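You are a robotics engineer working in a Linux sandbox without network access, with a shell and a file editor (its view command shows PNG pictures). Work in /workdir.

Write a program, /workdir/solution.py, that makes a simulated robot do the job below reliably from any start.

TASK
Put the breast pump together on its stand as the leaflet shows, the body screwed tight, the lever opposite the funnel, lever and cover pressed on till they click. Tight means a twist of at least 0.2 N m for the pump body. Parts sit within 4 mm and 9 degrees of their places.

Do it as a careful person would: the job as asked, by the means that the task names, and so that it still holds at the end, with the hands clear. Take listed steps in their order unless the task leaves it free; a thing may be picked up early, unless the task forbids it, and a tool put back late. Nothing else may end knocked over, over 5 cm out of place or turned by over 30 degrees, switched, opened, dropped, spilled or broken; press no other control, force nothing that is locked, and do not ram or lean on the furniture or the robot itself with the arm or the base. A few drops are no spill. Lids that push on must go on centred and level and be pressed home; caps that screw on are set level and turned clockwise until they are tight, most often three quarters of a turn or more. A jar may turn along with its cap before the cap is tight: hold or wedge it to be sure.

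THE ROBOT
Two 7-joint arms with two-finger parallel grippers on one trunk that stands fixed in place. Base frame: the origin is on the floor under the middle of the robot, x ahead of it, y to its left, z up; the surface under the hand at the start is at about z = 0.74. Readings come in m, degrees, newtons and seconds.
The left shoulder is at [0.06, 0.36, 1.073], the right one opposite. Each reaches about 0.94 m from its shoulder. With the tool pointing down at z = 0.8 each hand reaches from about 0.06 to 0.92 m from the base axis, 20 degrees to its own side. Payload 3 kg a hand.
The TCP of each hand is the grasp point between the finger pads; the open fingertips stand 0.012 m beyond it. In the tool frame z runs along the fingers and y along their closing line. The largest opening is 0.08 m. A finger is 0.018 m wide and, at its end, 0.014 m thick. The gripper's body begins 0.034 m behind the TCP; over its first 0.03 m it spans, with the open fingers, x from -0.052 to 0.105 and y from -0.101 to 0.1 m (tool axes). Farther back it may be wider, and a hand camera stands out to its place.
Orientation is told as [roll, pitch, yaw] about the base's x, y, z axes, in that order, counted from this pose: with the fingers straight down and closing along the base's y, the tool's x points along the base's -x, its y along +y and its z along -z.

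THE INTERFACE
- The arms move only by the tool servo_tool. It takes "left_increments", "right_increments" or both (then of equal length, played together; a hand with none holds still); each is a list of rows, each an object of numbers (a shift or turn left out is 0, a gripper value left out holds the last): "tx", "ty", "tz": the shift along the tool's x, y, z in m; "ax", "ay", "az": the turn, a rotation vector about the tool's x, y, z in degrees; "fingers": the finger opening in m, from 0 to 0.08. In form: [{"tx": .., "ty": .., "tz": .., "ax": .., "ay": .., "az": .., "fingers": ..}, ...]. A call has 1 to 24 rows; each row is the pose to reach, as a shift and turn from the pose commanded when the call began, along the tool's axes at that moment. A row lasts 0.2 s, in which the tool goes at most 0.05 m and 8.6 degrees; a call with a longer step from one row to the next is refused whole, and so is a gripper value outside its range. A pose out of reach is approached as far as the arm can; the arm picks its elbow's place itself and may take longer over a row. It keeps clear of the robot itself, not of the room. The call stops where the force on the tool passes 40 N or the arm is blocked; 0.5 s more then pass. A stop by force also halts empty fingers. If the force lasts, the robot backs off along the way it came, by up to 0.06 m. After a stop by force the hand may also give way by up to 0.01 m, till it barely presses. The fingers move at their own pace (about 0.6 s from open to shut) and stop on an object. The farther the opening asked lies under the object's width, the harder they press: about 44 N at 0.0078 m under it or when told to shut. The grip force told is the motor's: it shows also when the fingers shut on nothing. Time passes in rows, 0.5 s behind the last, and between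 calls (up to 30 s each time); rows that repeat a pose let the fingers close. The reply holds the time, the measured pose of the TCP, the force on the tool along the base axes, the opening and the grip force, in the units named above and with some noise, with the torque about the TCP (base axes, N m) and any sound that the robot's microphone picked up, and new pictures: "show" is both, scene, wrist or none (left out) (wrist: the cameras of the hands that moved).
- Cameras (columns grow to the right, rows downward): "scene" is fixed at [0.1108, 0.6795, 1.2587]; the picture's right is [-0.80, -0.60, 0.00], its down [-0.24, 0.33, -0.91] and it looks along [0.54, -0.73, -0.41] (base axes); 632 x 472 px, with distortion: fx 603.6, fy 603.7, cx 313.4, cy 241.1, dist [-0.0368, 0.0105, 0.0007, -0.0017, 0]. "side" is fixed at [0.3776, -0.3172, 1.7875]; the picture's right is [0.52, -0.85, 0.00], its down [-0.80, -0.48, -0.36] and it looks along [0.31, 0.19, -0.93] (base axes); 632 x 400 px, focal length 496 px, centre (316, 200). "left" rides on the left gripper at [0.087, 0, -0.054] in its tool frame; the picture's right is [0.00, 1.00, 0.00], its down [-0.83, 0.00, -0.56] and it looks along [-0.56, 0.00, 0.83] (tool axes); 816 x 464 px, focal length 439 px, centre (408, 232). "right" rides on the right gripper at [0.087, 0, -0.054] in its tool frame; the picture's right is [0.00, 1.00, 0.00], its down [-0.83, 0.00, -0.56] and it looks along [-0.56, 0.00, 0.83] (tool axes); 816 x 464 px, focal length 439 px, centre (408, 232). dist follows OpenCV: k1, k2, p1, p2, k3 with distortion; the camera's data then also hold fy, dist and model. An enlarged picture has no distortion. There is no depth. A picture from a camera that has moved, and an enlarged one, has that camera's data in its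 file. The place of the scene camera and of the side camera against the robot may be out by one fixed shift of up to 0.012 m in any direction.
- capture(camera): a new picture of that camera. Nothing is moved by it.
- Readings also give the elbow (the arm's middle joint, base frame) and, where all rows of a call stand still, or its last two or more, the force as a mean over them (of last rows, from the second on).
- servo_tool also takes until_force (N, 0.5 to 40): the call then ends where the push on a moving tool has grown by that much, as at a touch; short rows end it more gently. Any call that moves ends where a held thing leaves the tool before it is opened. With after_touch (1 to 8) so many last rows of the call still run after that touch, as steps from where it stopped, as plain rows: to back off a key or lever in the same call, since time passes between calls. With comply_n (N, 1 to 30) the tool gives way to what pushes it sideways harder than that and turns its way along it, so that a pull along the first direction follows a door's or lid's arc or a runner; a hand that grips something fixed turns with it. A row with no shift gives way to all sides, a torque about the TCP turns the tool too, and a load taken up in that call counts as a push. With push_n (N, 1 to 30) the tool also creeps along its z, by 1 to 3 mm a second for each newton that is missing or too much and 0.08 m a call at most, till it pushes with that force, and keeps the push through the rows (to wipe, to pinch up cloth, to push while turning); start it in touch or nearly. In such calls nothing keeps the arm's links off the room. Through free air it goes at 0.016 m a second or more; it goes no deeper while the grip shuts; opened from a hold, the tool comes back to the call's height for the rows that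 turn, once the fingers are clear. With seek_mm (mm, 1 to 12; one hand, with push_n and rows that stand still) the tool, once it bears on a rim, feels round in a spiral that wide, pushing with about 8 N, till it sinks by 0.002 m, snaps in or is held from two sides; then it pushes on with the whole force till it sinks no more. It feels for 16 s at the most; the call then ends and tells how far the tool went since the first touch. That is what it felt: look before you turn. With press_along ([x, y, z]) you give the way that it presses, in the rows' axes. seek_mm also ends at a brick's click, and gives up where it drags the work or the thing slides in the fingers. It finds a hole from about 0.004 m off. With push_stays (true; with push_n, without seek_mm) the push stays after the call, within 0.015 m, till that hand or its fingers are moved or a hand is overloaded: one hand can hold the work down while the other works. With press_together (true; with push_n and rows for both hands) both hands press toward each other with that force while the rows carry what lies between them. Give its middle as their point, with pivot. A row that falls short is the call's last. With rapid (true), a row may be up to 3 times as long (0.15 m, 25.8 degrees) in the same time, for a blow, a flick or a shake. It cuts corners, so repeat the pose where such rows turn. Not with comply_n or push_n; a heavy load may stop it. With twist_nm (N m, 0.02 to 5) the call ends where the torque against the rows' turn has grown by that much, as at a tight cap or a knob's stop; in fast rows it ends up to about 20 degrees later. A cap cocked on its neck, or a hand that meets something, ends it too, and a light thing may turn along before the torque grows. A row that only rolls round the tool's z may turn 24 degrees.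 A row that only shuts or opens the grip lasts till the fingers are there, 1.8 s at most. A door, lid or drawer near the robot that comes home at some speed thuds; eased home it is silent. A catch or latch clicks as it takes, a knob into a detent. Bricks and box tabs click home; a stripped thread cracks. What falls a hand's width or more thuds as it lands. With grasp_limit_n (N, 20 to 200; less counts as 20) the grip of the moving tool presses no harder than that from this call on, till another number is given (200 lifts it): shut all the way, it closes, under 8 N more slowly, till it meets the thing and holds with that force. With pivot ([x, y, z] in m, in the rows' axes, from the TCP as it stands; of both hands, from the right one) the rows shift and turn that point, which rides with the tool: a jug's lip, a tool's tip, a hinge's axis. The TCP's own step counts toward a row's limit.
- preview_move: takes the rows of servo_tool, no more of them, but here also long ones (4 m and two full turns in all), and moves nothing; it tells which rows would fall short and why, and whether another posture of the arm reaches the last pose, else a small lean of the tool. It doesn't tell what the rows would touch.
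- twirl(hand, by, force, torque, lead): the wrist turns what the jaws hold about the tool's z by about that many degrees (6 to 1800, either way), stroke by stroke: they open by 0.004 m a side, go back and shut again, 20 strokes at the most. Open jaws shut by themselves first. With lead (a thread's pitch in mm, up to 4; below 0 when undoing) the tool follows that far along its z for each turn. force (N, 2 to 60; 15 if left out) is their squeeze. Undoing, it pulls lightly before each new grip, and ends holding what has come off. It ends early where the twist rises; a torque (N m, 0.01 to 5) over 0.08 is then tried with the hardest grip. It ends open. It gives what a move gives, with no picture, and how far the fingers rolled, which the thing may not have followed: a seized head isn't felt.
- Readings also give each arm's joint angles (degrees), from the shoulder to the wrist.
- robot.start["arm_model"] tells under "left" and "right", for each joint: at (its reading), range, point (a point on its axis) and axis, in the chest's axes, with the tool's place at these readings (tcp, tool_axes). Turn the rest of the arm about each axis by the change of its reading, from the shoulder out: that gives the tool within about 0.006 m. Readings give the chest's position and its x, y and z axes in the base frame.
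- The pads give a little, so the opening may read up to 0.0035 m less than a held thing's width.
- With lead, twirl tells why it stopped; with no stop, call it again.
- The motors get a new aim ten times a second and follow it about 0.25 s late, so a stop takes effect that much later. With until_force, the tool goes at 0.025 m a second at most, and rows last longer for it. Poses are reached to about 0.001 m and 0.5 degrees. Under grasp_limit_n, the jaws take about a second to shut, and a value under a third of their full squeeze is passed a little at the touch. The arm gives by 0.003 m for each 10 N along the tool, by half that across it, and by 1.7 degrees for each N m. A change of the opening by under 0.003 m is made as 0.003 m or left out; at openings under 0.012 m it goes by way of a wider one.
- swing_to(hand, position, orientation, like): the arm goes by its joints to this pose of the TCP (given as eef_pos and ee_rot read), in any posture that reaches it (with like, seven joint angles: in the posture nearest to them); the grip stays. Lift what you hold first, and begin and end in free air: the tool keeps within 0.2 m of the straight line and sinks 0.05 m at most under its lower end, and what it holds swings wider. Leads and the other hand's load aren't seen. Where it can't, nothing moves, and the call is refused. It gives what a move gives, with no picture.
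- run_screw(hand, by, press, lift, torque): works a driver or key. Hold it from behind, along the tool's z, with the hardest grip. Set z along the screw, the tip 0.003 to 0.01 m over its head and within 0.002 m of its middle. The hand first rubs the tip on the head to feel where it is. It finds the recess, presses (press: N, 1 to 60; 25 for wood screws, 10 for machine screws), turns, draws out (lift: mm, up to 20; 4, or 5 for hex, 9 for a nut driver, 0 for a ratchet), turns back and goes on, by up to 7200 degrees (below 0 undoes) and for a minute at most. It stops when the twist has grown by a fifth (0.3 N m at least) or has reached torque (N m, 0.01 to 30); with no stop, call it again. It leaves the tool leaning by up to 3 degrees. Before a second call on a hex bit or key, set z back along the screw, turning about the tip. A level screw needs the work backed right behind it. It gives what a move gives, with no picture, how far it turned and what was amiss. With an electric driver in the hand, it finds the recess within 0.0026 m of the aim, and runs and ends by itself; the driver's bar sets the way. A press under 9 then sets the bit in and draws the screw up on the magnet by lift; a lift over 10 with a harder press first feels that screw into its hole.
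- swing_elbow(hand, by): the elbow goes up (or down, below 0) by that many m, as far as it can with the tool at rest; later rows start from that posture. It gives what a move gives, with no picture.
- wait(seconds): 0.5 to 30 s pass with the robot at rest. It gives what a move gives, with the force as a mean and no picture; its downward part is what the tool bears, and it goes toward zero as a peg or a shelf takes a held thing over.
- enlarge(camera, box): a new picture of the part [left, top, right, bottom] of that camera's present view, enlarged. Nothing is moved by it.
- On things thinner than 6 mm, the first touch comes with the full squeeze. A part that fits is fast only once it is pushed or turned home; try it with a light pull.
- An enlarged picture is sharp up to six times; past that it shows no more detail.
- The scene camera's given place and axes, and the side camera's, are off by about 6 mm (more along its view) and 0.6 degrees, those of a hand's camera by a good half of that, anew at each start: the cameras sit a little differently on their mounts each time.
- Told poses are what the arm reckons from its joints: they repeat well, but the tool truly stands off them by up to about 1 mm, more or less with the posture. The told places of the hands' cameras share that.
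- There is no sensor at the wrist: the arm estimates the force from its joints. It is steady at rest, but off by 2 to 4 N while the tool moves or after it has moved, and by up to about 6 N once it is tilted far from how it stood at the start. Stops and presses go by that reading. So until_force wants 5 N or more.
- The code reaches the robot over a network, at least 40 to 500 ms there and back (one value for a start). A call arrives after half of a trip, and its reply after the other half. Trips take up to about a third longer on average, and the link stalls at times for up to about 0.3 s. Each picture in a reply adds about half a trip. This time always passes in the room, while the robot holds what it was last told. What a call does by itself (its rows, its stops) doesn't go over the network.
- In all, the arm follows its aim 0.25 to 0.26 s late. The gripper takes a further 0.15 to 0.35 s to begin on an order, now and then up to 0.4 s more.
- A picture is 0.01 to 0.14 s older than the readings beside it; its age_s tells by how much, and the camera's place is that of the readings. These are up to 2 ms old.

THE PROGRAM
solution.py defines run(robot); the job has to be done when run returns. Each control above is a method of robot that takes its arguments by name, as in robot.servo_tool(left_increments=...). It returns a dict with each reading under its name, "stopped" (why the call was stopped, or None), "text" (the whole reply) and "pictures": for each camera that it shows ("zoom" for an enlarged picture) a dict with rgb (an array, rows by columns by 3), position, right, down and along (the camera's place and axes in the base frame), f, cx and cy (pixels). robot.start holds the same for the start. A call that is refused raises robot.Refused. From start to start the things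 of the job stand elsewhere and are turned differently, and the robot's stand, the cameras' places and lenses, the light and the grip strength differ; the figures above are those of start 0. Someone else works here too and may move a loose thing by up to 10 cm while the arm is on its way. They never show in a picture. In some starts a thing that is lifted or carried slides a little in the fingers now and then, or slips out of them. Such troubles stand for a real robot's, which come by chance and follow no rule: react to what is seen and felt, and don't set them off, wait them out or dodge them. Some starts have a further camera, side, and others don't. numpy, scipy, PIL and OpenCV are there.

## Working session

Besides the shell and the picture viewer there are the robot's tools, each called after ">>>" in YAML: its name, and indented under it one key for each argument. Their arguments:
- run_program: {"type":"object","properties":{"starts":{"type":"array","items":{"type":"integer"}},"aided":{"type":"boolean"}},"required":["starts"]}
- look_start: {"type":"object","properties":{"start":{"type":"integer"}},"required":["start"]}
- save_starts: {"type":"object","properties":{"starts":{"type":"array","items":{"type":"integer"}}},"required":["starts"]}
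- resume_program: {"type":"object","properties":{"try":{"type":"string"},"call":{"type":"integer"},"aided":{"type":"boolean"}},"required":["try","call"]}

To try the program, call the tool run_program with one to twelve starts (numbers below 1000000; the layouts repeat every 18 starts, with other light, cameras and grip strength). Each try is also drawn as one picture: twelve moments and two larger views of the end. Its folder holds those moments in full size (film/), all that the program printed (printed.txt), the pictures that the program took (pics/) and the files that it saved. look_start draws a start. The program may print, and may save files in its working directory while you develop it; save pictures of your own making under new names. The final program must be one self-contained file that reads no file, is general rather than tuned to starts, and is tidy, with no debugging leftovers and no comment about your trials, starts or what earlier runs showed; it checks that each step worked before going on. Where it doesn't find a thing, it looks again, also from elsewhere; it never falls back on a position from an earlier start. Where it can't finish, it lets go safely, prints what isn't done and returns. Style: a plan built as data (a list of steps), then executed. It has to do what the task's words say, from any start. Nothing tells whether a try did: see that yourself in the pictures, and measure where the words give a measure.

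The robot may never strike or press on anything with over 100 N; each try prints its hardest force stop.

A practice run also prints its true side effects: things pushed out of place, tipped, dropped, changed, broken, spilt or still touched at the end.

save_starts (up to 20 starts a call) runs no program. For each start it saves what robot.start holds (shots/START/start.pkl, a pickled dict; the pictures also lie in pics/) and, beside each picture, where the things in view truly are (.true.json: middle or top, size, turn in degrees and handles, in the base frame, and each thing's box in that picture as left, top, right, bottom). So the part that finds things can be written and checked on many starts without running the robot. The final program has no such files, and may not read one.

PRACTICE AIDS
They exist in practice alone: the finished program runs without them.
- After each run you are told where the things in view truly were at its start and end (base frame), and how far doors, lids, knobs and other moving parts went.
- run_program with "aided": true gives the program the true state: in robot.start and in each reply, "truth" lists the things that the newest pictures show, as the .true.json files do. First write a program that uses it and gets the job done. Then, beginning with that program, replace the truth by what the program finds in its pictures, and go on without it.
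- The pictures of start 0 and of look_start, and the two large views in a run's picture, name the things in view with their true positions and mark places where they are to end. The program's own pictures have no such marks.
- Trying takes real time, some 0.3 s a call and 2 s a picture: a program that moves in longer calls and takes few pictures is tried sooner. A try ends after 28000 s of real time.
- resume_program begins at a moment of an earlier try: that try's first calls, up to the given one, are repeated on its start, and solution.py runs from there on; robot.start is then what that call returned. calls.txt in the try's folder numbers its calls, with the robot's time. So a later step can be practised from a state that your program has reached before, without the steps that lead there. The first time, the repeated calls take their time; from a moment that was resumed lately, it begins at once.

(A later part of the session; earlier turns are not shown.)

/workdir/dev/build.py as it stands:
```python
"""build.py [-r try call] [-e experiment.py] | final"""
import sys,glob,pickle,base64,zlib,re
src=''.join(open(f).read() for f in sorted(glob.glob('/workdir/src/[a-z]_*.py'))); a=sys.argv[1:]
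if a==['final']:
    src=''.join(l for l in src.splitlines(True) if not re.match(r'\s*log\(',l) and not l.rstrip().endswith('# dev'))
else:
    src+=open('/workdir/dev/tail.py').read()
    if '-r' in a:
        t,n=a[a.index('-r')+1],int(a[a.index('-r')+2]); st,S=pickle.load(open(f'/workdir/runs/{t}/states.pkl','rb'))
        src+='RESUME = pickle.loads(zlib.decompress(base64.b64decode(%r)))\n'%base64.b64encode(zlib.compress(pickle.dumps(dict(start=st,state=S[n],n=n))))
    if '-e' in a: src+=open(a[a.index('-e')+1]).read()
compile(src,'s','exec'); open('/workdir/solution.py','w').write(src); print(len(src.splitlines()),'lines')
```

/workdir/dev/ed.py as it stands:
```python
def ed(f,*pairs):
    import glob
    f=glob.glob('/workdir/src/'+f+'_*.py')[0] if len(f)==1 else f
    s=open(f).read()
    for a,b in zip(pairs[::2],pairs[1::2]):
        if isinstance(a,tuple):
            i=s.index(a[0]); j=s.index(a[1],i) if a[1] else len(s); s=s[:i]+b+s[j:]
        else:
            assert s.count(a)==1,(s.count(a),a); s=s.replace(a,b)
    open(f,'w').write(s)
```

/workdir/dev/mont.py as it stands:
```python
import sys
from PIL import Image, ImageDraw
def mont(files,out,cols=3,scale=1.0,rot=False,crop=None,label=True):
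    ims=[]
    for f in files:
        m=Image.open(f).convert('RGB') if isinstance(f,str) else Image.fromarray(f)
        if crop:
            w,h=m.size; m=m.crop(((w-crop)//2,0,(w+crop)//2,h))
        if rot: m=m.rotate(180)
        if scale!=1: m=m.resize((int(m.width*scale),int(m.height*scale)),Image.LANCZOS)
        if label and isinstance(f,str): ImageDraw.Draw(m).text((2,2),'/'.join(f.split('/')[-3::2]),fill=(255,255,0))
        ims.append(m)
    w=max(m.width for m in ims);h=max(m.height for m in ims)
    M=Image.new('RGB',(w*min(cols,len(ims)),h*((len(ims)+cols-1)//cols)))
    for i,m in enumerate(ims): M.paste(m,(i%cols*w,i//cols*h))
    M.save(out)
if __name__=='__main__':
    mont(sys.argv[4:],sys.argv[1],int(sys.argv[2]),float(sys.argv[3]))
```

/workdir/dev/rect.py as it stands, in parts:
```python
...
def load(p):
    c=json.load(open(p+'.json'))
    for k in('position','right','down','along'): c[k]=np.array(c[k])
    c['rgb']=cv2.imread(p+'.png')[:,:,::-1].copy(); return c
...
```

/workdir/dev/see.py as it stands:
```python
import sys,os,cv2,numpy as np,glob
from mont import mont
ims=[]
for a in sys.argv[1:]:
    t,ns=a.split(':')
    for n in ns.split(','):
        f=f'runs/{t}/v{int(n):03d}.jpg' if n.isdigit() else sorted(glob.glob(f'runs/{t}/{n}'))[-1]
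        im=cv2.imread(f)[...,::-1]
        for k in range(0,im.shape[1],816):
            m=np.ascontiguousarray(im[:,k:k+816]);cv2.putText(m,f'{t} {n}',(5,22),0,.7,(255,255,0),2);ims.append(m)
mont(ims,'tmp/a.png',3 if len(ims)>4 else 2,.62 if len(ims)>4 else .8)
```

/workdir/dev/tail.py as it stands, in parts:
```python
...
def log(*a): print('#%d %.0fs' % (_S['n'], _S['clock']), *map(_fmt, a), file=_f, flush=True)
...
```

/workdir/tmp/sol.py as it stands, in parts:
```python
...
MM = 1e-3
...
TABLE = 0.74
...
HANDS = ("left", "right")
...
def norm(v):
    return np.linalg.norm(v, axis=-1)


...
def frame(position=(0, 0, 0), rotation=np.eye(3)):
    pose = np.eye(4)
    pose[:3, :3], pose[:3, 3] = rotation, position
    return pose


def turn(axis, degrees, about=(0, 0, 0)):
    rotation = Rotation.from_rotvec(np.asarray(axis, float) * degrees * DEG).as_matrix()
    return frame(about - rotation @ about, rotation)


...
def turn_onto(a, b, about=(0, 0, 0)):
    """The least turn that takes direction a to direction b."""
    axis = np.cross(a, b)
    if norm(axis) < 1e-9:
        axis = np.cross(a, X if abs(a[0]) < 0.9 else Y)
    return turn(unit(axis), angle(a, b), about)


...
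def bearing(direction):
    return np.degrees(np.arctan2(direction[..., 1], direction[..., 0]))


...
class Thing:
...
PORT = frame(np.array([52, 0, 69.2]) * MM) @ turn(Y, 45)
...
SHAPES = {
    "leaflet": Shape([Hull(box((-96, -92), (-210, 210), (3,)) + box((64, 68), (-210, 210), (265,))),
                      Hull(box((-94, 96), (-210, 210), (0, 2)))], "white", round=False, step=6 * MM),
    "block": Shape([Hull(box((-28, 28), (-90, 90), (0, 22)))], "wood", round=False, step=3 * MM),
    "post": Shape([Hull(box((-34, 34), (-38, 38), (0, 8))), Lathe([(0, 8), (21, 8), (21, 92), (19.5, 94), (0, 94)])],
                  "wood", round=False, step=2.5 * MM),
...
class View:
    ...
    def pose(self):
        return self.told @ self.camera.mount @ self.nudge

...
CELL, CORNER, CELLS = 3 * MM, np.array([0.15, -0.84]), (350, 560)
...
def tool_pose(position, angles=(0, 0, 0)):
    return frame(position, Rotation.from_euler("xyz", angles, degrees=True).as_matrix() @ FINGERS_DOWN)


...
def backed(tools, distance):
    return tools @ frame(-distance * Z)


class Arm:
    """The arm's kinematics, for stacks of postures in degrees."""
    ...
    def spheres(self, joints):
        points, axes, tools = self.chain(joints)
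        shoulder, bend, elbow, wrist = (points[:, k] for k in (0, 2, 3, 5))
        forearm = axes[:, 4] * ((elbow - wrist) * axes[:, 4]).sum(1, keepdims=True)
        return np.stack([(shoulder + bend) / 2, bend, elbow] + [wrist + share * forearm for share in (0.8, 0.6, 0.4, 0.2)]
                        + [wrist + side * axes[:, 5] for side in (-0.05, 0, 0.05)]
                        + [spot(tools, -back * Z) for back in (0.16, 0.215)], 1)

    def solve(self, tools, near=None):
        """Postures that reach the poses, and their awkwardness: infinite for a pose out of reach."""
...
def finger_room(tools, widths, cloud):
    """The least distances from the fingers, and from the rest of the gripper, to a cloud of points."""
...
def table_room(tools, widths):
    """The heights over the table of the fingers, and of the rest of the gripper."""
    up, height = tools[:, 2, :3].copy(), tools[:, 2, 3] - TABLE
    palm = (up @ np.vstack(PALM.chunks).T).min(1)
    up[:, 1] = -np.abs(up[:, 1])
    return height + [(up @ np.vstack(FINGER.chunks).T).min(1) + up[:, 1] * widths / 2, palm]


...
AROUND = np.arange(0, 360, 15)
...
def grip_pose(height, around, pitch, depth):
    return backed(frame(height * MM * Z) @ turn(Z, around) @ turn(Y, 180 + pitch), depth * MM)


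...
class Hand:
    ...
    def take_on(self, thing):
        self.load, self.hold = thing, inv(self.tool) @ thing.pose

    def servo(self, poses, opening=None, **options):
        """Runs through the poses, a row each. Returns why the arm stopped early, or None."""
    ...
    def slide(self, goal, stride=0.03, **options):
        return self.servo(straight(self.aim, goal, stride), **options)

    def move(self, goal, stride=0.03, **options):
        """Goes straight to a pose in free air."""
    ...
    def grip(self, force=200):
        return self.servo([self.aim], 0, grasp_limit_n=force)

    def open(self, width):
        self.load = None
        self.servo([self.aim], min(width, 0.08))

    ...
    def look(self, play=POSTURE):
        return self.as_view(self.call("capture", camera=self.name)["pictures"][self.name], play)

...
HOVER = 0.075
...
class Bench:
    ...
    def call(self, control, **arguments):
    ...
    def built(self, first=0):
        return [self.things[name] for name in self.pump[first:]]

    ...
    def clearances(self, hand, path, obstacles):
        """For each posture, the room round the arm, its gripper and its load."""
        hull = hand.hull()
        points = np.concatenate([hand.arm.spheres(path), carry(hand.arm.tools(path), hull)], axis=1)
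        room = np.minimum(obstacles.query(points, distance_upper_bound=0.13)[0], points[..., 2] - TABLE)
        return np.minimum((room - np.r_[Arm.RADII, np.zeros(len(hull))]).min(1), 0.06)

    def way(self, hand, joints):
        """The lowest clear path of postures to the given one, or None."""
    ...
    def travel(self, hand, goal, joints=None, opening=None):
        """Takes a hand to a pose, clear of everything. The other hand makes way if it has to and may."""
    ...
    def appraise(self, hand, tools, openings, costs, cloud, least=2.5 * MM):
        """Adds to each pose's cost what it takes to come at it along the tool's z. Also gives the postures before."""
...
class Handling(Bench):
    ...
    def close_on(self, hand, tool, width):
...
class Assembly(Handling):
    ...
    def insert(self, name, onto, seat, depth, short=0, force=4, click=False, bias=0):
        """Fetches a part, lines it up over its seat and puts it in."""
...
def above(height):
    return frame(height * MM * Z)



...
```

View /workdir/tmp/a.png

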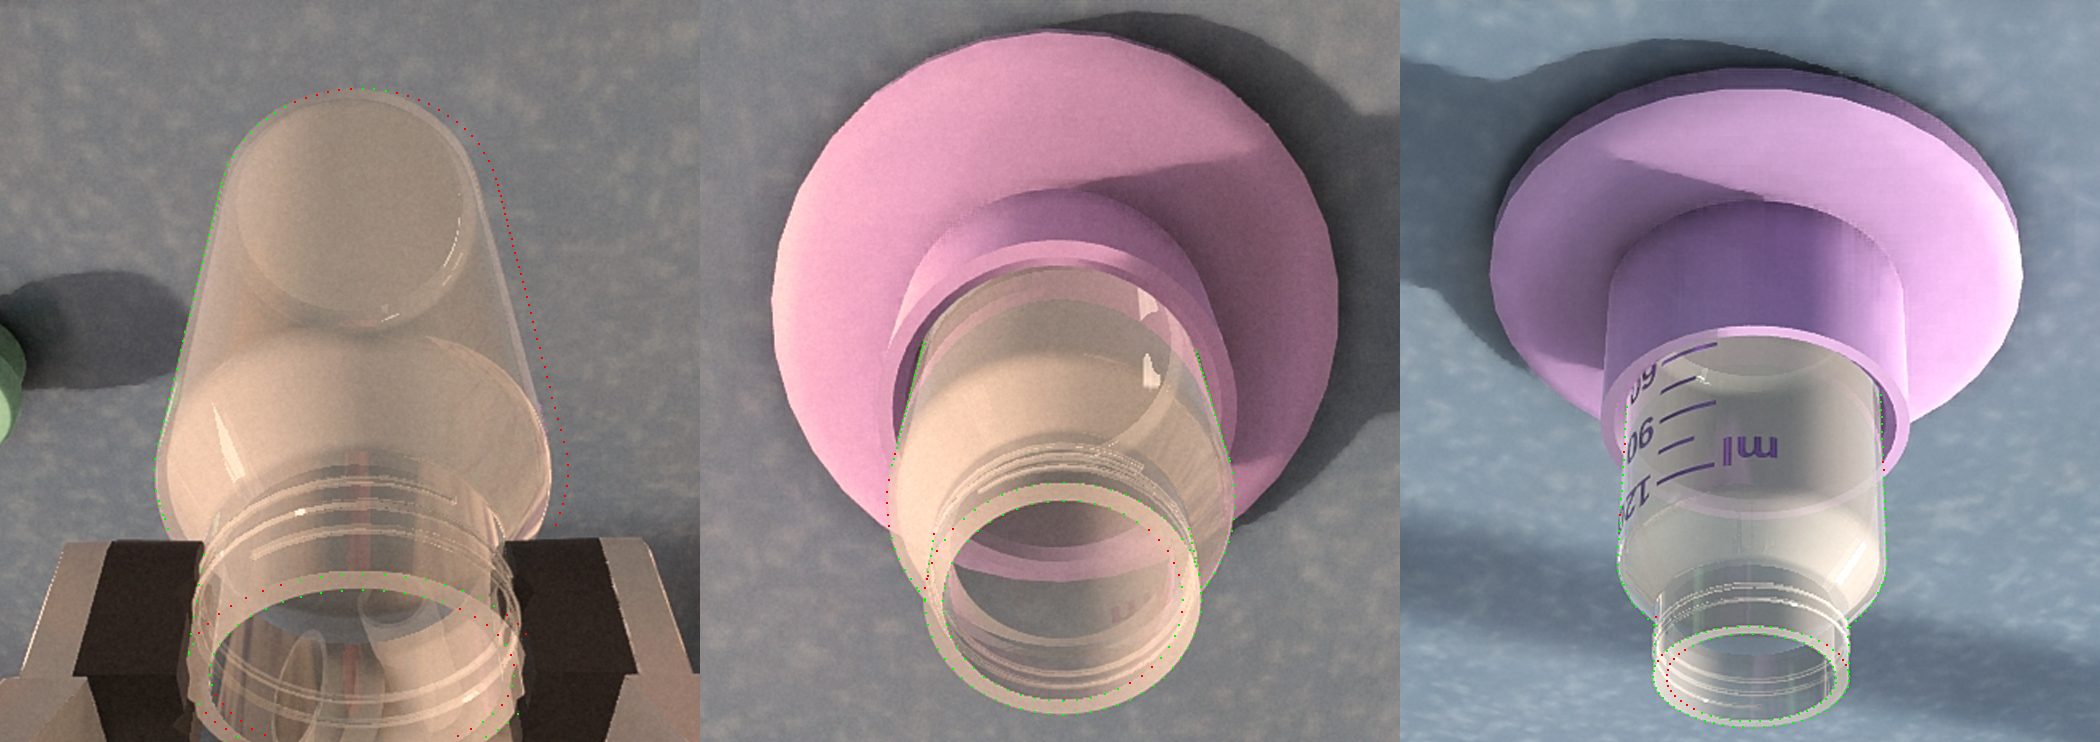

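```bash
cd /workdir && cat >> dev/tail.py <<'EOF'
def tru(job, *names, cam='scene'):
    T = job.call('capture', camera=cam).get('truth')
    if T:
        T = T if isinstance(T, dict) else {t['name']: t for t in T}
        log('TRUTH', *[(k.split()[-1], np.array(t['centre']) * 1000, t.get('yaw'), t.get('tilt')) for k, t in T.items() if k.split()[-1] in names])
    return T
EOF
sed -n 1,14p dev/rect.py; cat > dev/e1.py <<'EOF'
def EXPERIMENT(robot):
    j = Assembly(robot); T = j.things; h = j.hands[0]
    T['bottle'].pose = T['stand'].pose @ above(12); T['valve'].pose = T['bottle'].pose @ above(82)
    body = T['body']
    print(str(tru(j, 'body', 'bottle', 'stand'))[:700])
    for k in range(6):
        tools = np.array([body.pose @ grip_pose(66, a, 0, 3.5) for a in (0, 180)])
        tools = np.array([turn_onto(t[:3, 2], -Z, t[:3, 3]) @ t for t in tools])
        J, c = h.arm.solve(tools)
        room = np.where(h.arm.roll > 0, h.arm.high[6] - J[:, 6], J[:, 6] - h.arm.low[6])
        i = np.argmax(room); log('room', room, c)
        if k == 0: j.travel(h, backed(tools[i], 0.04), J[i], 0.064)
        else: h.servo([h.aim @ turn(Z, -a) for a in np.linspace(20, 180, 9)])
        j.close_on(h, tools[i], 0.05); h.take_on(body); f0 = h.force; z0 = h.tool[2, 3]
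        a0 = frame(-2 * MM * Z) @ h.aim
        h.servo([a0] * 3); log('pre', (h.tool[2, 3] - z0) * 1000, h.force - f0)
        for part in range(3):
            a0 = h.aim
            s = h.servo([frame(-a / 120 * MM * Z) @ a0 @ turn(Z, a) for a in list(range(12, 61, 12)) + [60, 60]], twist_nm=0.8)
            log('turned', k, part, (h.tool[2, 3] - z0) * 1000, h.force - f0, h.torque)
        h.servo([frame((h.tool[2, 3] - h.aim[2, 3]) * Z) @ h.aim])
        h.open(0.062); h.move(backed(h.aim, 0.04))
        tru(j, 'body', 'bottle', 'stand')
EOF
python3 dev/build.py -r 010_start0 147 -e dev/e1.py
```

```text
import json,glob,sys,numpy as np,cv2
from mont import mont
def load(p):
    c=json.load(open(p+'.json'))
    for k in('position','right','down','along'): c[k]=np.array(c[k])
    c['rgb']=cv2.imread(p+'.png')[:,:,::-1].copy(); return c
def truth(i):
    T={}
    for f in glob.glob(f'/workdir/shots/{i}/pics/*.true.json'):
        for t in json.load(open(f))['things']: T[t['name']]=t
    return T
def proj(c,P):
    d=np.asarray(P,float)-c['position']; z=d@c['along']
    return np.stack([c['cx']+c['f']*(d@c['right'])/z,c['cy']+c['f']*(d@c['down'])/z],-1)
1563 lines
```

>>> resume_program:
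  try: "010_start0"
  call: 147
  aided: true

```text
start 0: the program ran to its end; ended at 316 s after 74 calls; force stops 1, the hardest at 40 N; side effects: none; picture: runs/011_start0/film.png
truly, at the start (base frame, m): pump stand middle [0.569, -0.15, 0.763], turned 167.0 degrees; collecting bottle middle [0.724, 0.051, 0.787], turned 54.0 degrees; pump valve middle [0.85, -0.231, 0.752], turned 178.0 degrees; pump diaphragm middle [0.608, -0.032, 0.752], turned 180.0 degrees; pump stem middle [0.672, -0.267, 0.763], turned -177.0 degrees; pump funnel middle [0.781, 0.315, 0.769], turned -69.0 degrees; funnel cushion middle [0.728, 0.203, 0.762], turned 60.0 degrees; pump body middle [0.748, -0.177, 0.76], turned -119.0 degrees; pump lever middle [0.849, -0.37, 0.761], turned -96.0 degrees; funnel cover middle [0.508, 0.128, 0.752], turned -120.0 degrees; funnel block middle [0.61, 0.175, 0.751], turned -90.0 degrees; lever post middle [0.69, -0.37, 0.787], turned -90.0 degrees; leaflet middle [0.962, 0.033, 0.873], turned -90.0 degrees
truly, at the end (base frame, m): pump stand middle [0.44, -0.039, 0.763], turned 137.0 degrees; collecting bottle middle [0.44, -0.04, 0.799], turned 118.0 degrees; pump valve middle [0.44, -0.039, 0.846], turned 6.0 degrees; pump diaphragm middle [0.608, -0.032, 0.752], turned 180.0 degrees; pump stem middle [0.672, -0.267, 0.763], turned -177.0 degrees; pump funnel middle [0.781, 0.315, 0.769], turned -69.0 degrees; funnel cushion middle [0.728, 0.203, 0.762], turned 60.0 degrees; pump body middle [0.428, -0.053, 0.873], turned 46.0 degrees; pump lever middle [0.849, -0.37, 0.761], turned -96.0 degrees; funnel cover middle [0.508, 0.128, 0.752], turned -120.0 degrees; funnel block middle [0.61, 0.175, 0.751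], turned -90.0 degrees; lever post middle [0.69, -0.37, 0.787], turned -90.0 degrees
{'pump stand': {'name': 'pump stand', 'centre': [0.44, -0.039, 0.763], 'size': [0.116, 0.116, 0.046], 'yaw': 137.0, 'tilt': 0, 'foot_top_z': [0.74, 0.786]}, 'collecting bottle': {'name': 'collecting bottle', 'centre': [0.44, -0.04, 0.799], 'size': [0.053, 0.053, 0.094], 'yaw': 53.0, 'tilt': 0, 'foot_top_z': [0.752, 0.846]}, 'pump valve': {'name': 'pump valve', 'centre': [0.441, -0.039, 0.846], 'size': [0.036, 0.036, 0.024], 'yaw': -59.0, 'tilt': 0, 'foot_top_z': [0.834, 0.858]}, 'pump diaphragm': {'name': 'pump diaphragm', 'centre': [0.608, -0.032, 0.752], 'size': [0.043, 0.043, 0.024], 'yaw': 180.0, 'tilt': 0, 'foot_top_z': [0.74, 0.764]}, 'pump stem': {'name': 'pump stem', 'centre': [0.672
```

```bash
cd /workdir && cat runs/011_start0/log.txt | cut -c1-200
```

```text
#149 0s TRUTH (stand [440 -39 763] 137 0) (bottle [440 -40 799] 53 0) (body [428 -53 879] 45 0)
#149 0s room [115.9 295.9] [0.2 0.83]
#153 216s grip 49.3 50 [0.48 -0.32 -0.48]
#154 218s pre 0 [-0.8 0.9 4.3]
#155 219s turned 0 0 -0.4 [-1.7 -0.1 2.5] [-0.04 0.08 -0.02]
#156 221s turned 0 1 -1 [-1.2 1 4.8] [0.09 0.32 -0.12]
#157 223s turned 0 2 -1.5 [1.4 0.8 3.8] [0.07 0.12 -0.04]
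#161 226s TRUTH (stand [440 -39 763] 137 0) (bottle [441 -40 799] 43 0) (body [454 -27 878] -135 0)
#161 226s room [296 116] [0.83 0.2]
#165 233s grip 49.3 50 [0.73 -0.02 -0.18]
#166 235s pre -0.1 [-0.8 0.9 4.3]
#167 237s turned 1 0 -0.5 [1.3 2.8 3.8] [-0.25 0.05 -0.18]
#168 239s turned 1 1 -0.9 [-0.8 2.5 4.7] [-0.05 0.05 -0.05]
#169 241s turned 1 2 -1.4 [0.3 2.4 4.2] [0.14 -0.05 -0.21]
#173 244s TRUTH (stand [440 -39 763] 137 0) (bottle [441 -40 799] 39 0) (body [428 -53 876] 45 0)
#173 244s room [115.8 295.8] [0.2 0.83]
#177 251s grip 49.3 50 [0.19 -0.33 0.12]
#178 252s pre 0 [-0.4 0.4 2.5]
#179 254s turned 2 0 -0.8 [-1.9 3.6 5.1] [-0.33 -0.09 -0.13]
#180 256s turned 2 1 -1.2 [-0.8 2.8 5.2] [-0.22 0.17 -0.03]
#181 258s turned 2 2 -1.5 [-1.7 3.9 5.8] [0.04 0.37 0.18]
#185 261s TRUTH (stand [440 -39 763] 137 0) (bottle [441 -40 799] 35 0) (body [454 -27 875] -135 0)
#185 261s room [295.7 115.7] [0.82 0.21]
#189 268s grip 49.3 50 [0.02 -0.02 0.02]
#190 270s pre 0 [-0.8 0.8 4.5]
#191 272s turned 3 0 -0.4 [-1.9 0.3 5.8] [-0.11 0.05 0.03]
#192 274s turned 3 1 -0.7 [-0.7 0.9 3.6] [-0.01 0.04 -0.15]
#193 276s turned 3 2 -1.2 [-0.3 1.6 6.6] [0.09 0.17 -0.04]
#197 278s TRUTH (stand [440 -39 763] 137 0) (bottle [440 -40 799] 16 0) (body [428 -53 873] 45 0)
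#197 278s room [116.2 296.2] [0.21 0.84]
#201 286s grip 49.3 50 [-0.09 -0.05 0.32]
#202 288s pre 0 [-0.1 0.1 4.4]
#203 290s turned 4 0 -0.5 [-0.6 1.3 5.6] [-0.1 0.06 -0.12]
#204 292s turned 4 1 -1.5 [-0.7 0.3 3.2] [-0.28 0.18 0.03]
#205 294s turned 4 2 -2.8 [-0.8 -0.1 3.1] [0.03 -0.13 -0.13]
#209 298s TRUTH (stand [440 -39 763] 137 0) (bottle [440 -39 799] -116 0) (body [453 -26 873] -134 0)
#209 298s room [296.5 116.5] [0.85 0.21]
#213 306s grip 49.3 50 [0.09 -0.09 -0.08]
#214 307s pre -0.3 [0.5 1 6.9]
#215 309s turned 5 0 -0.9 [2 1.2 6.4] [-0.37 0.12 0.08]
#216 311s turned 5 1 -1.2 [2.6 4 7.2] [-0.15 0.15 -0.03]
#217 313s turned 5 2 -1.7 [1.9 1.5 7.3] [0.22 0.19 -0.14]
#221 316s TRUTH (stand [440 -39 763] 137 0) (bottle [440 -40 799] 118 0) (body [428 -53 873] 46 0)
#221 316s END real 283 cpu 0.915
```

```bash
cd /workdir && cat > dev/t14.py <<'EOF'
from util import *
st=frame((0,0,TABLE)); b=st@above(12); body=b@above(81)
for name,P,arounds in (('tighten',[Thing(SHAPES['stand'],st),Thing(SHAPES['body'],body)],(0,45)),('steady',[Thing(SHAPES['stand'],st),Thing(SHAPES['body'],body),Thing(SHAPES['lever'],body@above(70)),Thing(SHAPES['funnel'],body@PORT@above(-18))],(60,75,90,105,120))):
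    cloud=np.vstack([t.points for t in P])
    for h,p,d in itertools.product((50,54,58),(-64,-60,-57),(5,8)):
        tools=np.array([b@grip_pose(h,a,p,d) for a in arounds])
        r=np.min([finger_room(backed(tools,k),0.067,cloud) for k in (0,.005,.01,.02,.03,.045)],0)*1000
        if name=='tighten' or (h,p,d)==(54,-60,8): print(name,h,p,d,r[0],r[1],table_room(tools,np.full(len(tools),.067))[:,0]*1000)
EOF
python3 dev/t14.py
```

```text
tighten 50 -64 5 [5.72 5.55] [3.7  3.74] [51.72 -3.51]
tighten 50 -64 8 [6.78 6.78] [6.03 6.07] [53.03 -2.19]
tighten 50 -60 5 [5.94 5.75] [1.62 1.65] [51.71  4.47]
tighten 50 -60 8 [6.9  6.85] [3.89 3.93] [53.21  5.97]
tighten 50 -57 5 [6.06 5.91] [0.65 0.52] [51.73 10.64]
tighten 50 -57 8 [6.96 7.1 ] [1.91 1.95] [53.36 12.27]
tighten 54 -64 5 [9.5  9.25] [3.57 3.61] [55.72  0.49]
tighten 54 -64 8 [10.41 10.41] [5.98 6.02] [57.03  1.81]
tighten 54 -60 5 [9.81 9.61] [1.92 1.96] [55.71  8.47]
tighten 54 -60 8 [10.65 10.61] [3.77 3.81] [57.21  9.97]
tighten 54 -57 5 [9.51 9.51] [0.44 0.47] [55.73 14.64]
tighten 54 -57 8 [10.88 10.79] [2.12 1.99] [57.36 16.27]
tighten 58 -64 5 [10.65 10.58] [3.53 3.58] [59.72  4.49]
tighten 58 -64 8 [10.65 10.58] [5.66 5.71] [61.03  5.81]
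tighten 58 -60 5 [10.61 10.29] [1.86 1.89] [59.71 12.47]
tighten 58 -60 8 [10.61 10.29] [3.75 3.8 ] [61.21 13.97]
tighten 58 -57 5 [10.19 10.25] [0.28 0.32] [59.73 18.64]
tighten 58 -57 8 [10.19 10.25] [1.32 1.32] [61.36 20.27]
steady 54 -60 8 [-6.53 -0.53  8.34 10.56 10.86] [-7.52  3.79  3.79  1.12 -2.8 ] [57.21  9.97]
```

```bash
cd /workdir && cat > dev/e2.py <<'EOF'
def EXPERIMENT(robot):
    j = Assembly(robot); T = j.things; h, o = j.hands
    body = T['body']; body.pose[2, 3] = T['bottle'].pose[2, 3] + 0.081
    tools = np.array([frame(T['bottle'].pose[:3, 3]) @ grip_pose(60, b, -63, 8) for b in AROUND])
    JJ, costs = j.appraise(o, tools, 0.07, np.zeros(24), j.cloud(*j.built()))
    log('holds', costs); b = np.argmin(costs)
    tl = np.array([body.pose @ grip_pose(66, a, 0, 3.5) for a in (0, 180)])
    tl = np.array([turn_onto(t[:3, 2], -Z, t[:3, 3]) @ t for t in tl])
    J, c = h.arm.solve(tl); room = np.where(h.arm.roll > 0, h.arm.high[6] - J[:, 6], J[:, 6] - h.arm.low[6]); i = np.argmax(room)
    j.travel(h, backed(tl[i], 0.04), J[i], 0.064)
    j.close_on(h, tl[i], 0.05); h.take_on(body)
    need = (bearing(body.pose[:3, 0]) - AROUND[b] - 45) % 360; log('need', need, room, bearing(body.pose[:3, 0]), AROUND[b])
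    h.servo([h.aim @ turn(Z, a) for a in np.linspace(0, need, 16)])
    h.busy = True
    j.travel(o, backed(tools[b], HOVER), JJ[b], 0.07)
    o.move(backed(tools[b], 0.04)); s = o.slide(tools[b], 5 * MM, until_force=14); o.grip(30)
    log('held', s, o.width, o.force, h.force, o.joints)
    j.call('enlarge', camera='scene', box=[200, 150, 600, 450]); o.look(); h.look()
    tru(j, 'body', 'bottle', 'stand')
    for k in range(12):
        s = h.servo([h.aim @ turn(Z, a) for a in (2.5, 5, 7.5, 7.5, 7.5)])
        log('turned', k, bearing(h.tool[:3, 0]) - bearing(h.aim[:3, 0]), h.force, h.torque, o.torque, h.width * 1000)
        tru(j, 'body', 'bottle')
EOF
python3 dev/build.py -r 011_start0 221 -e dev/e2.py; tail -3 runs/011_start0/calls.txt; head -2 runs/011_start0/calls.txt
```

```text
1563 lines
219 315.0 s servo_tool
220 316.0 s servo_tool
221 316.1 s capture
1 2.3 s servo_tool
2 2.4 s capture
```

>>> resume_program:
  try: "011_start0"
  call: 221
  aided: true

```text
start 0: the program ran to its end; ended at 334 s after 8 calls; force stops 0; side effects: pump body is still touched; picture: runs/012_start0/film.png
truly, at the start (base frame, m): pump stand middle [0.569, -0.15, 0.763], turned 167.0 degrees; collecting bottle middle [0.724, 0.051, 0.787], turned 54.0 degrees; pump valve middle [0.85, -0.231, 0.752], turned 178.0 degrees; pump diaphragm middle [0.608, -0.032, 0.752], turned 180.0 degrees; pump stem middle [0.672, -0.267, 0.763], turned -177.0 degrees; pump funnel middle [0.781, 0.315, 0.769], turned -69.0 degrees; funnel cushion middle [0.728, 0.203, 0.762], turned 60.0 degrees; pump body middle [0.748, -0.177, 0.76], turned -119.0 degrees; pump lever middle [0.849, -0.37, 0.761], turned -96.0 degrees; funnel cover middle [0.508, 0.128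, 0.752], turned -120.0 degrees; funnel block middle [0.61, 0.175, 0.751], turned -90.0 degrees; lever post middle [0.69, -0.37, 0.787], turned -90.0 degrees; leaflet middle [0.962, 0.033, 0.873], turned -90.0 degrees
truly, at the end (base frame, m): pump stand middle [0.44, -0.039, 0.763], turned 137.0 degrees; collecting bottle middle [0.44, -0.04, 0.799], turned 87.0 degrees; pump diaphragm middle [0.608, -0.032, 0.752], turned 180.0 degrees; pump stem middle [0.672, -0.267, 0.763], turned -177.0 degrees; pump funnel middle [0.781, 0.315, 0.769], turned -69.0 degrees; funnel cushion middle [0.728, 0.203, 0.762], turned 60.0 degrees; pump body middle [0.423, -0.044, 0.873], turned 14.0 degrees; pump lever middle [0.849, -0.37, 0.761], turned -96.0 degrees; funnel cover middle [0.508, 0.128, 0.752], turned -120.0 degrees; funnel block middle [0.61, 0.175, 0.751], turned -90.0 degrees; lever post middle [0.69, -0.37, 0.787], turned -90.0 degrees
Traceback (most recent call last):
  File "solution.py", line 1526, in run
    try: (EXPERIMENT or _run)(r)
         ~~~~~~~~~~~~~~~~~~~~^^^
  File "solution.py", line 1555, in EXPERIMENT
    j.travel(o, backed(tools[b], HOVER), JJ[b], 0.07)
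    ~~~~~~~~^^^^^^^^^^^^^^^^^^^^^^^^^^^^^^^^^^^^^^^^^
  File "solution.py", line 1054, in travel
    raise Setback(f"no clear way for the {hand.name} arm")
<run_path>.Setback: no clear way for the right arm
```

```bash
cd /workdir && cat runs/012_start0/log.txt | cut -c1-200; ls runs/012_start0/pics/*.png | head
```

```text
#222 0s holds [4.3 4.9 inf inf 4.9 3.3 2.4 1.9 1.5 1.3 1.3 1.9 2.6 3.1 3 inf 3.5 3.8 inf inf inf inf inf 4.2]
#224 323s posture [-6.3 17.1 54 125.1 -19.5 46.3 105.9] [42.6 10.2 3.9 125.7 -1 44.1 93.1] ([-0 -0 0] [-0 0.2 -0.17])
#228 330s grip 49 50 [-0.16 0.02 -0.11]
#228 330s need 31 [116.5 296.5] -134 150
#229 334s Traceback (most recent call last):
  File "solution.py", line 1526, in run
    try: (EXPERIMENT or _run)(r)
         ~~~~~~~~~~~~~~~~~~~~^^^
  File "solution.py", line 1555, in EXPERIMENT
    j.travel(o, backed(tools[b], HOVER), JJ[b], 0.07)
    ~~~~~~~~^^^^^^^^^^^^^^^^^^^^^^^^^^^^^^^^^^^^^^^^^
  File "solution.py", line 1054, in travel
    raise Setback(f"no clear way for the {hand.name} arm")
<run_path>.Setback: no clear way for the right arm

#229 334s END real 132 cpu 1.34
runs/012_start0/pics/257_scene.png
runs/012_start0/pics/258_left.png
```

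```bash
cd /workdir && cat >> dev/util.py <<'EOF'
def bench_at(t,n):
    st,S=pickle.load(open(f'runs/{t}/states.pkl','rb')); s=S[n]
    for h in HANDS: st['pictures'][h]['rgb']=np.zeros((464,816,3),np.uint8)
    j=Assembly(types.SimpleNamespace(start=st,Refused=KeyError))
    j.things={k:Thing(SHAPES[k],p) for k,p in s['things'].items()}; j.pump=s['pump']
    for k,v in s['extra'].items(): setattr(j,k,v)
    top=np.zeros(CELLS[::-1]); top[50:520,50:300]=1; j.table_top=ndimage.distance_transform_edt(top)*CELL
    for h,d in zip(j.hands,s['hands']):
        h.aim,h.camera.mount,h.hold,h.busy,h.tool,h.width,h.joints=(d[k] for k in('aim','mount','hold','busy','tool','width','joints'))
        h.load=j.things[d['load'][0]] if d['load'] else None
    return j
EOF
cat > dev/t14.py <<'EOF'
from util import *
j=bench_at('012_start0',229); h,o=j.hands
for b in (90,120,150):
  t=frame(j.things['bottle'].pose[:3,3])@grip_pose(60,b,-63,8)
  for back in (0,.075,.12,.16):
    J,c=o.arm.solve(backed(t,back)[None]); print(b,back,J[0],c,j.clearances(o,J,cKDTree(h.cloud()))*1000,j.clearances(o,J,cKDTree(j.cloud()))*1000,j.way(o,J[0]) is not None)
EOF
python3 dev/t14.py
```

```text
90 0 [  19.33   23.66    5.9   139.66  105.32   54.98 -162.53] [1.89] [-13.76] [13.08] True
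90 0.075 [  11.91   15.29    3.98  146.14   95.34   58.52 -159.23] [1.72] [14.19] [47.13] False
90 0.12 [   6.91   10.6     2.75  148.88   88.52   61.02 -156.82] [1.62] [29.76] [60.] True
90 0.16 [   2.15    6.8     1.62  150.5    82.14   63.64 -154.55] [1.53] [60.] [60.] True
120 0 [  13.29   30.8     8.43  126.6    68.23   65.1  -154.2 ] [0.94] [-18.01] [13.08] True
120 0.075 [   6.54   27.32    6.93  125.38   60.53   71.23 -151.27] [0.8] [22.43] [47.13] False
120 0.12 [   2.57   26.03    6.19  123.39   56.29   75.28 -149.61] [0.73] [32.88] [60.] True
120 0.16 [  -0.86   25.42    5.67  120.83   52.86   79.08 -148.22] [0.69] [60.] [60.] True
150 0 [  14.86   39.99    8.86  108.72   41.19   81.15 -152.02] [0.61] [-1.64] [13.08] True
150 0.075 [  10.35   41.46    8.19   99.4    36.93   89.61 -149.27] [0.61] [47.13] [47.13] False
150 0.12 [   7.89   43.43    8.02   92.26   34.88   95.06 -147.53] [0.65] [60.] [60.] True
150 0.16 [   5.86   46.      8.01   84.67   33.37  100.23 -145.82] [0.71] [60.] [60.] True
```

```bash
cd /workdir && cat > dev/t14.py <<'EOF'
from util import *
j=bench_at('012_start0',229); h,o=j.hands
print(h.joints,(h.arm.spheres(h.joints[None])[0]*1000).round().tolist())
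for b in (120,):
  t=frame(j.things['bottle'].pose[:3,3])@grip_pose(60,b,-63,8)
  J,c=o.arm.solve(t[None]); S=o.arm.spheres(J)[0]; print((S*1000).round().tolist(),(cKDTree(h.cloud()).query(S)[0]-Arm.RADII)*1000)
for x,y in ((.44,-.04),(.5,0),(.55,0),(.6,0),(.65,0),(.7,0),(.55,.12),(.55,-.12)):
  top=h.arm.solve(tool_pose((x,y,.9025))[None])[0]; S=h.arm.spheres(top)[0]
  bs=np.arange(0,195,15)
  J,c=o.arm.solve(np.array([frame((x,y,.752))@grip_pose(60,b,-63,8) for b in bs]))
  gap=(norm(o.arm.spheres(J)[:,:,None]-S)-Arm.RADII-Arm.RADII[:,None]).min((1,2))
  print(x,y,' '.join('%d:%.1f/%d'%v for v in zip(bs,c,gap*1000)))
EOF
python3 dev/t14.py
```

```text
[ 37.7  14.5   8.7 126.9  -3.3  38.7  63.7] [[91.0, 336.0, 1226.0], [122.0, 312.0, 1379.0], [177.0, 253.0, 1358.0], [255.0, 172.0, 1350.0], [287.0, 136.0, 1290.0], [318.0, 100.0, 1230.0], [350.0, 64.0, 1171.0], [344.0, -6.0, 1111.0], [382.0, 27.0, 1111.0], [419.0, 60.0, 1111.0], [440.0, -39.0, 1064.0], [440.0, -39.0, 1119.0]]
[[139.0, -341.0, 1209.0], [217.0, -323.0, 1344.0], [283.0, -295.0, 1303.0], [381.0, -255.0, 1264.0], [407.0, -240.0, 1193.0], [433.0, -224.0, 1123.0], [459.0, -209.0, 1052.0], [451.0, -224.0, 962.0], [485.0, -193.0, 982.0], [519.0, -162.0, 1001.0], [515.0, -169.0, 890.0], [540.0, -211.0, 915.0]] [281.44 289.39 226.8  152.69 104.56  62.79  15.34  24.79  -0.35 -18.01  27.01  50.99]
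0.44 -0.04 0:3.5/-13 15:4.2/1 30:inf/47 45:inf/100 60:4.4/52 75:2.7/53 90:1.9/51 105:1.3/49 120:0.9/48 135:0.7/48 150:0.6/40 165:0.6/24 180:0.7/-2
0.5 0 0:4.0/-8 15:4.4/3 30:inf/61 45:inf/103 60:3.9/43 75:2.4/51 90:1.7/49 105:1.2/48 120:0.8/48 135:0.7/49 150:0.6/49 165:0.8/34 180:1.1/1
0.55 0 0:4.5/-4 15:4.8/5 30:inf/68 45:inf/116 60:3.3/39 75:2.1/49 90:1.5/48 105:1.0/48 120:0.8/49 135:0.7/50 150:0.8/50 165:1.3/35 180:inf/20
0.6 0 0:inf/0 15:5.2/7 30:inf/78 45:inf/127 60:2.9/38 75:1.9/48 90:1.3/49 105:0.9/50 120:0.7/52 135:0.8/52 150:1.4/52 165:inf/75 180:inf/80
0.65 0 0:inf/2 15:inf/100 30:inf/92 45:inf/140 60:2.5/38 75:1.7/48 90:1.2/50 105:0.8/53 120:0.8/55 135:1.4/57 150:inf/101 165:inf/-104 180:inf/109
0.7 0 0:inf/2 15:inf/110 30:inf/108 45:inf/135 60:2.2/42 75:1.5/50 90:1.0/55 105:0.9/58 120:1.3/62 135:inf/120 150:inf/-21 165:inf/124 180:inf/-45
0.55 0.12 0:inf/2 15:inf/4 30:inf/99 45:inf/104 60:inf/141 75:2.4/48 90:1.6/48 105:1.1/51 120:0.8/53 135:0.8/55 150:1.4/56 165:inf/100 180:inf/-76
0.55 -0.12 0:4.1/-13 15:inf/50 30:inf/75 45:4.3/26 60:2.6/44 75:1.8/50 90:1.2/48 105:0.9/48 120:0.7/48 135:0.6/46 150:0.7/32 165:0.8/3 180:1.2/-34
```

```bash
cd /workdir && python3 - <<'EOF'
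import sys; sys.path.insert(0,'dev')
from ed import ed
ed('/workdir/dev/e2.py',"i = np.argmax(room)","i = 1","AROUND[b] - 45","AROUND[b] - 25","j.travel(o, backed(tools[b], HOVER), JJ[b], 0.07)","j.travel(o, backed(tools[b], 0.16), JJ[b], 0.07)","range(12)","range(8)","    j.call('enlarge'","    log(j.call('preview_move', left_increments=[{'az': -a} for a in range(10, 100, 10)])['text'])\n    j.call('enlarge'")
EOF
python3 dev/build.py -r 011_start0 221 -e dev/e2.py
```

```text
1564 lines
```

>>> resume_program:
  try: "011_start0"
  call: 221
  aided: true

```text
start 0: the program ran to its end; ended at 356 s after 33 calls; force stops 0; side effects: pump bottle is still touched; pump body is still touched; picture: runs/013_start0/film.png
truly, at the start (base frame, m): pump stand middle [0.569, -0.15, 0.763], turned 167.0 degrees; collecting bottle middle [0.724, 0.051, 0.787], turned 54.0 degrees; pump valve middle [0.85, -0.231, 0.752], turned 178.0 degrees; pump diaphragm middle [0.608, -0.032, 0.752], turned 180.0 degrees; pump stem middle [0.672, -0.267, 0.763], turned -177.0 degrees; pump funnel middle [0.781, 0.315, 0.769], turned -69.0 degrees; funnel cushion middle [0.728, 0.203, 0.762], turned 60.0 degrees; pump body middle [0.748, -0.177, 0.76], turned -119.0 degrees; pump lever middle [0.849, -0.37, 0.761], turned -96.0 degrees; funnel cover middle [0.508, 0.128, 0.752], turned -120.0 degrees; funnel block middle [0.61, 0.175, 0.751], turned -90.0 degrees; lever post middle [0.69, -0.37, 0.787], turned -90.0 degrees; leaflet middle [0.962, 0.033, 0.873], turned -90.0 degrees
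truly, at the end (base frame, m): pump stand middle [0.438, -0.037, 0.763], turned 136.0 degrees; collecting bottle middle [0.439, -0.038, 0.8], turned 10.0 degrees; pump valve middle [0.44, -0.038, 0.847], turned -102.0 degrees; pump diaphragm middle [0.608, -0.032, 0.752], turned 180.0 degrees; pump funnel middle [0.781, 0.315, 0.769], turned -69.0 degrees; funnel cushion middle [0.728, 0.203, 0.762], turned 60.0 degrees; pump body middle [0.431, -0.023, 0.874], turned -63.0 degrees; pump lever middle [0.849, -0.37, 0.761], turned -96.0 degrees; funnel cover middle [0.508, 0.128, 0.752], turned -120.0 degrees; funnel block middle [0.61, 0.175, 0.751], turned -90.0 degrees; lever post middle [0.69, -0.37, 0.787], turned -90.0 degrees
```

```bash
cd /workdir && cat runs/013_start0/log.txt | cut -c1-300; ls runs/013_start0/pics/*.png | head
```

```text
#222 0s holds [4.3 4.9 inf inf 4.9 3.3 2.4 1.9 1.5 1.3 1.3 1.9 2.6 3.1 3 inf 3.5 3.8 inf inf inf inf inf 4.2]
#224 323s posture [-6.4 17.2 54 125.2 -19.4 46.2 105.9] [42.6 10.2 3.9 125.7 -1 44.1 93.1] ([-0 -0 -0] [0 -0 -0.27])
#228 330s grip 49 50 [-0.79 -0.77 0.19]
#228 330s need 51 [116.5 296.5] -134 150
#233 342s held None 0.0517 [0.6 -2.9 3.3] [-2 0.7 -0.5] [13.4 40 10.4 108.9 40.4 80.6 -151.4]
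#234 342s TEXT preview_move None | left hand would fall short: row 6, 7, 8, 9 (row 6: the arm would meet the other arm; short by 0.0 m and 12.0 degrees; no clear posture reaches the last pose from here; it does with the tool turned by [-1.0, -15.0, 0.0] degrees about the base axes)
#234 342s left hand would fall short: row 6, 7, 8, 9 (row 6: the arm would meet the other arm; short by 0.0 m and 12.0 degrees; no clear posture reaches the last pose from here; it does with the tool turned by [-1.0, -15.0, 0.0] degrees about the base axes)
#238 342s TRUTH (stand [440 -39 763] 137 0) (bottle [440 -39 799] 67 0) (body [422 -38 873] -5 0)
#239 344s turned 0 2 [-0.2 2.1 -0.4] [-0.26 -0.32 0.95] [0.12 -0.35 -1.36] 49
#240 344s TRUTH (bottle [441 -39 799] 61 0) (body [423 -36 873] -11 0)
#241 346s turned 1 0.8 [-2.1 1.1 1.5] [0.22 0.24 0.42] [0.11 -0.44 -0.56] 49
#242 346s TRUTH (bottle [439 -39 799] 53 1) (body [423 -33 873] -20 1)
#243 347s turned 2 1.1 [-1.5 3.1 0.9] [0 0.04 0.39] [0.07 -0.36 -0.77] 49
#244 347s TRUTH (bottle [439 -38 799] 46 1) (body [424 -31 874] -27 1)
#245 349s turned 3 1.8 [-0.59 0.49 0.41] [-0.47 0 0.92] [0.06 -0.08 -0.96] 49
#246 349s TRUTH (bottle [440 -38 799] 39 1) (body [425 -29 874] -33 1)
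#247 351s turned 4 1.7 [-3.2 2 0.5] [-0.27 0.13 0.65] [-0.11 -0.15 -0.84] 49
#248 351s TRUTH (bottle [439 -38 799] 32 1) (body [426 -27 874] -41 1)
#249 352s turned 5 1.4 [-4.1 0.9 -1.1] [-0.09 -0.13 0.57] [0.11 -0.34 -0.76] 49
#250 352s TRUTH (bottle [439 -38 799] 24 1) (body [428 -26 874] -48 1)
#251 354s turned 6 0.5 [-2.9 2 0.5] [-0.37 0.16 0.09] [0.27 -0.47 -0.48] 49
#252 354s TRUTH (bottle [438 -38 800] 16 2) (body [429 -24 874] -57 2)
#253 356s turned 7 1.8 [-4 1.3 -0.4] [-0.29 0.13 0.98] [0.06 -0.45 -1.19] 49
#254 356s TRUTH (bottle [439 -38 800] 10 1) (body [431 -23 874] -63 1)
#254 356s END real 81.7 cpu 1.21
runs/013_start0/pics/258_scene.png
runs/013_start0/pics/259_left.png
runs/013_start0/pics/273_zoom.png
runs/013_start0/pics/274_right.png
runs/013_start0/pics/275_left.png
runs/013_start0/pics/276_scene.png
runs/013_start0/pics/278_scene.png
runs/013_start0/pics/280_scene.png
runs/013_start0/pics/282_scene.png
runs/013_start0/pics/284_scene.png
```

```bash
cd /workdir && rm -f tmp/a.png; ls runs/013_start0/film; python3 dev/see.py 013_start0:pics/273_zoom.png,pics/274_right.png,pics/275_left.png,film/*
```

```text
00_316s.png
01_316s.png
02_334s.png
03_342s.png
04_344s.png
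05_346s.png
06_349s.png
07_351s.png
08_353s.png
09_354s.png
10_356s.png
11_356s.png
```

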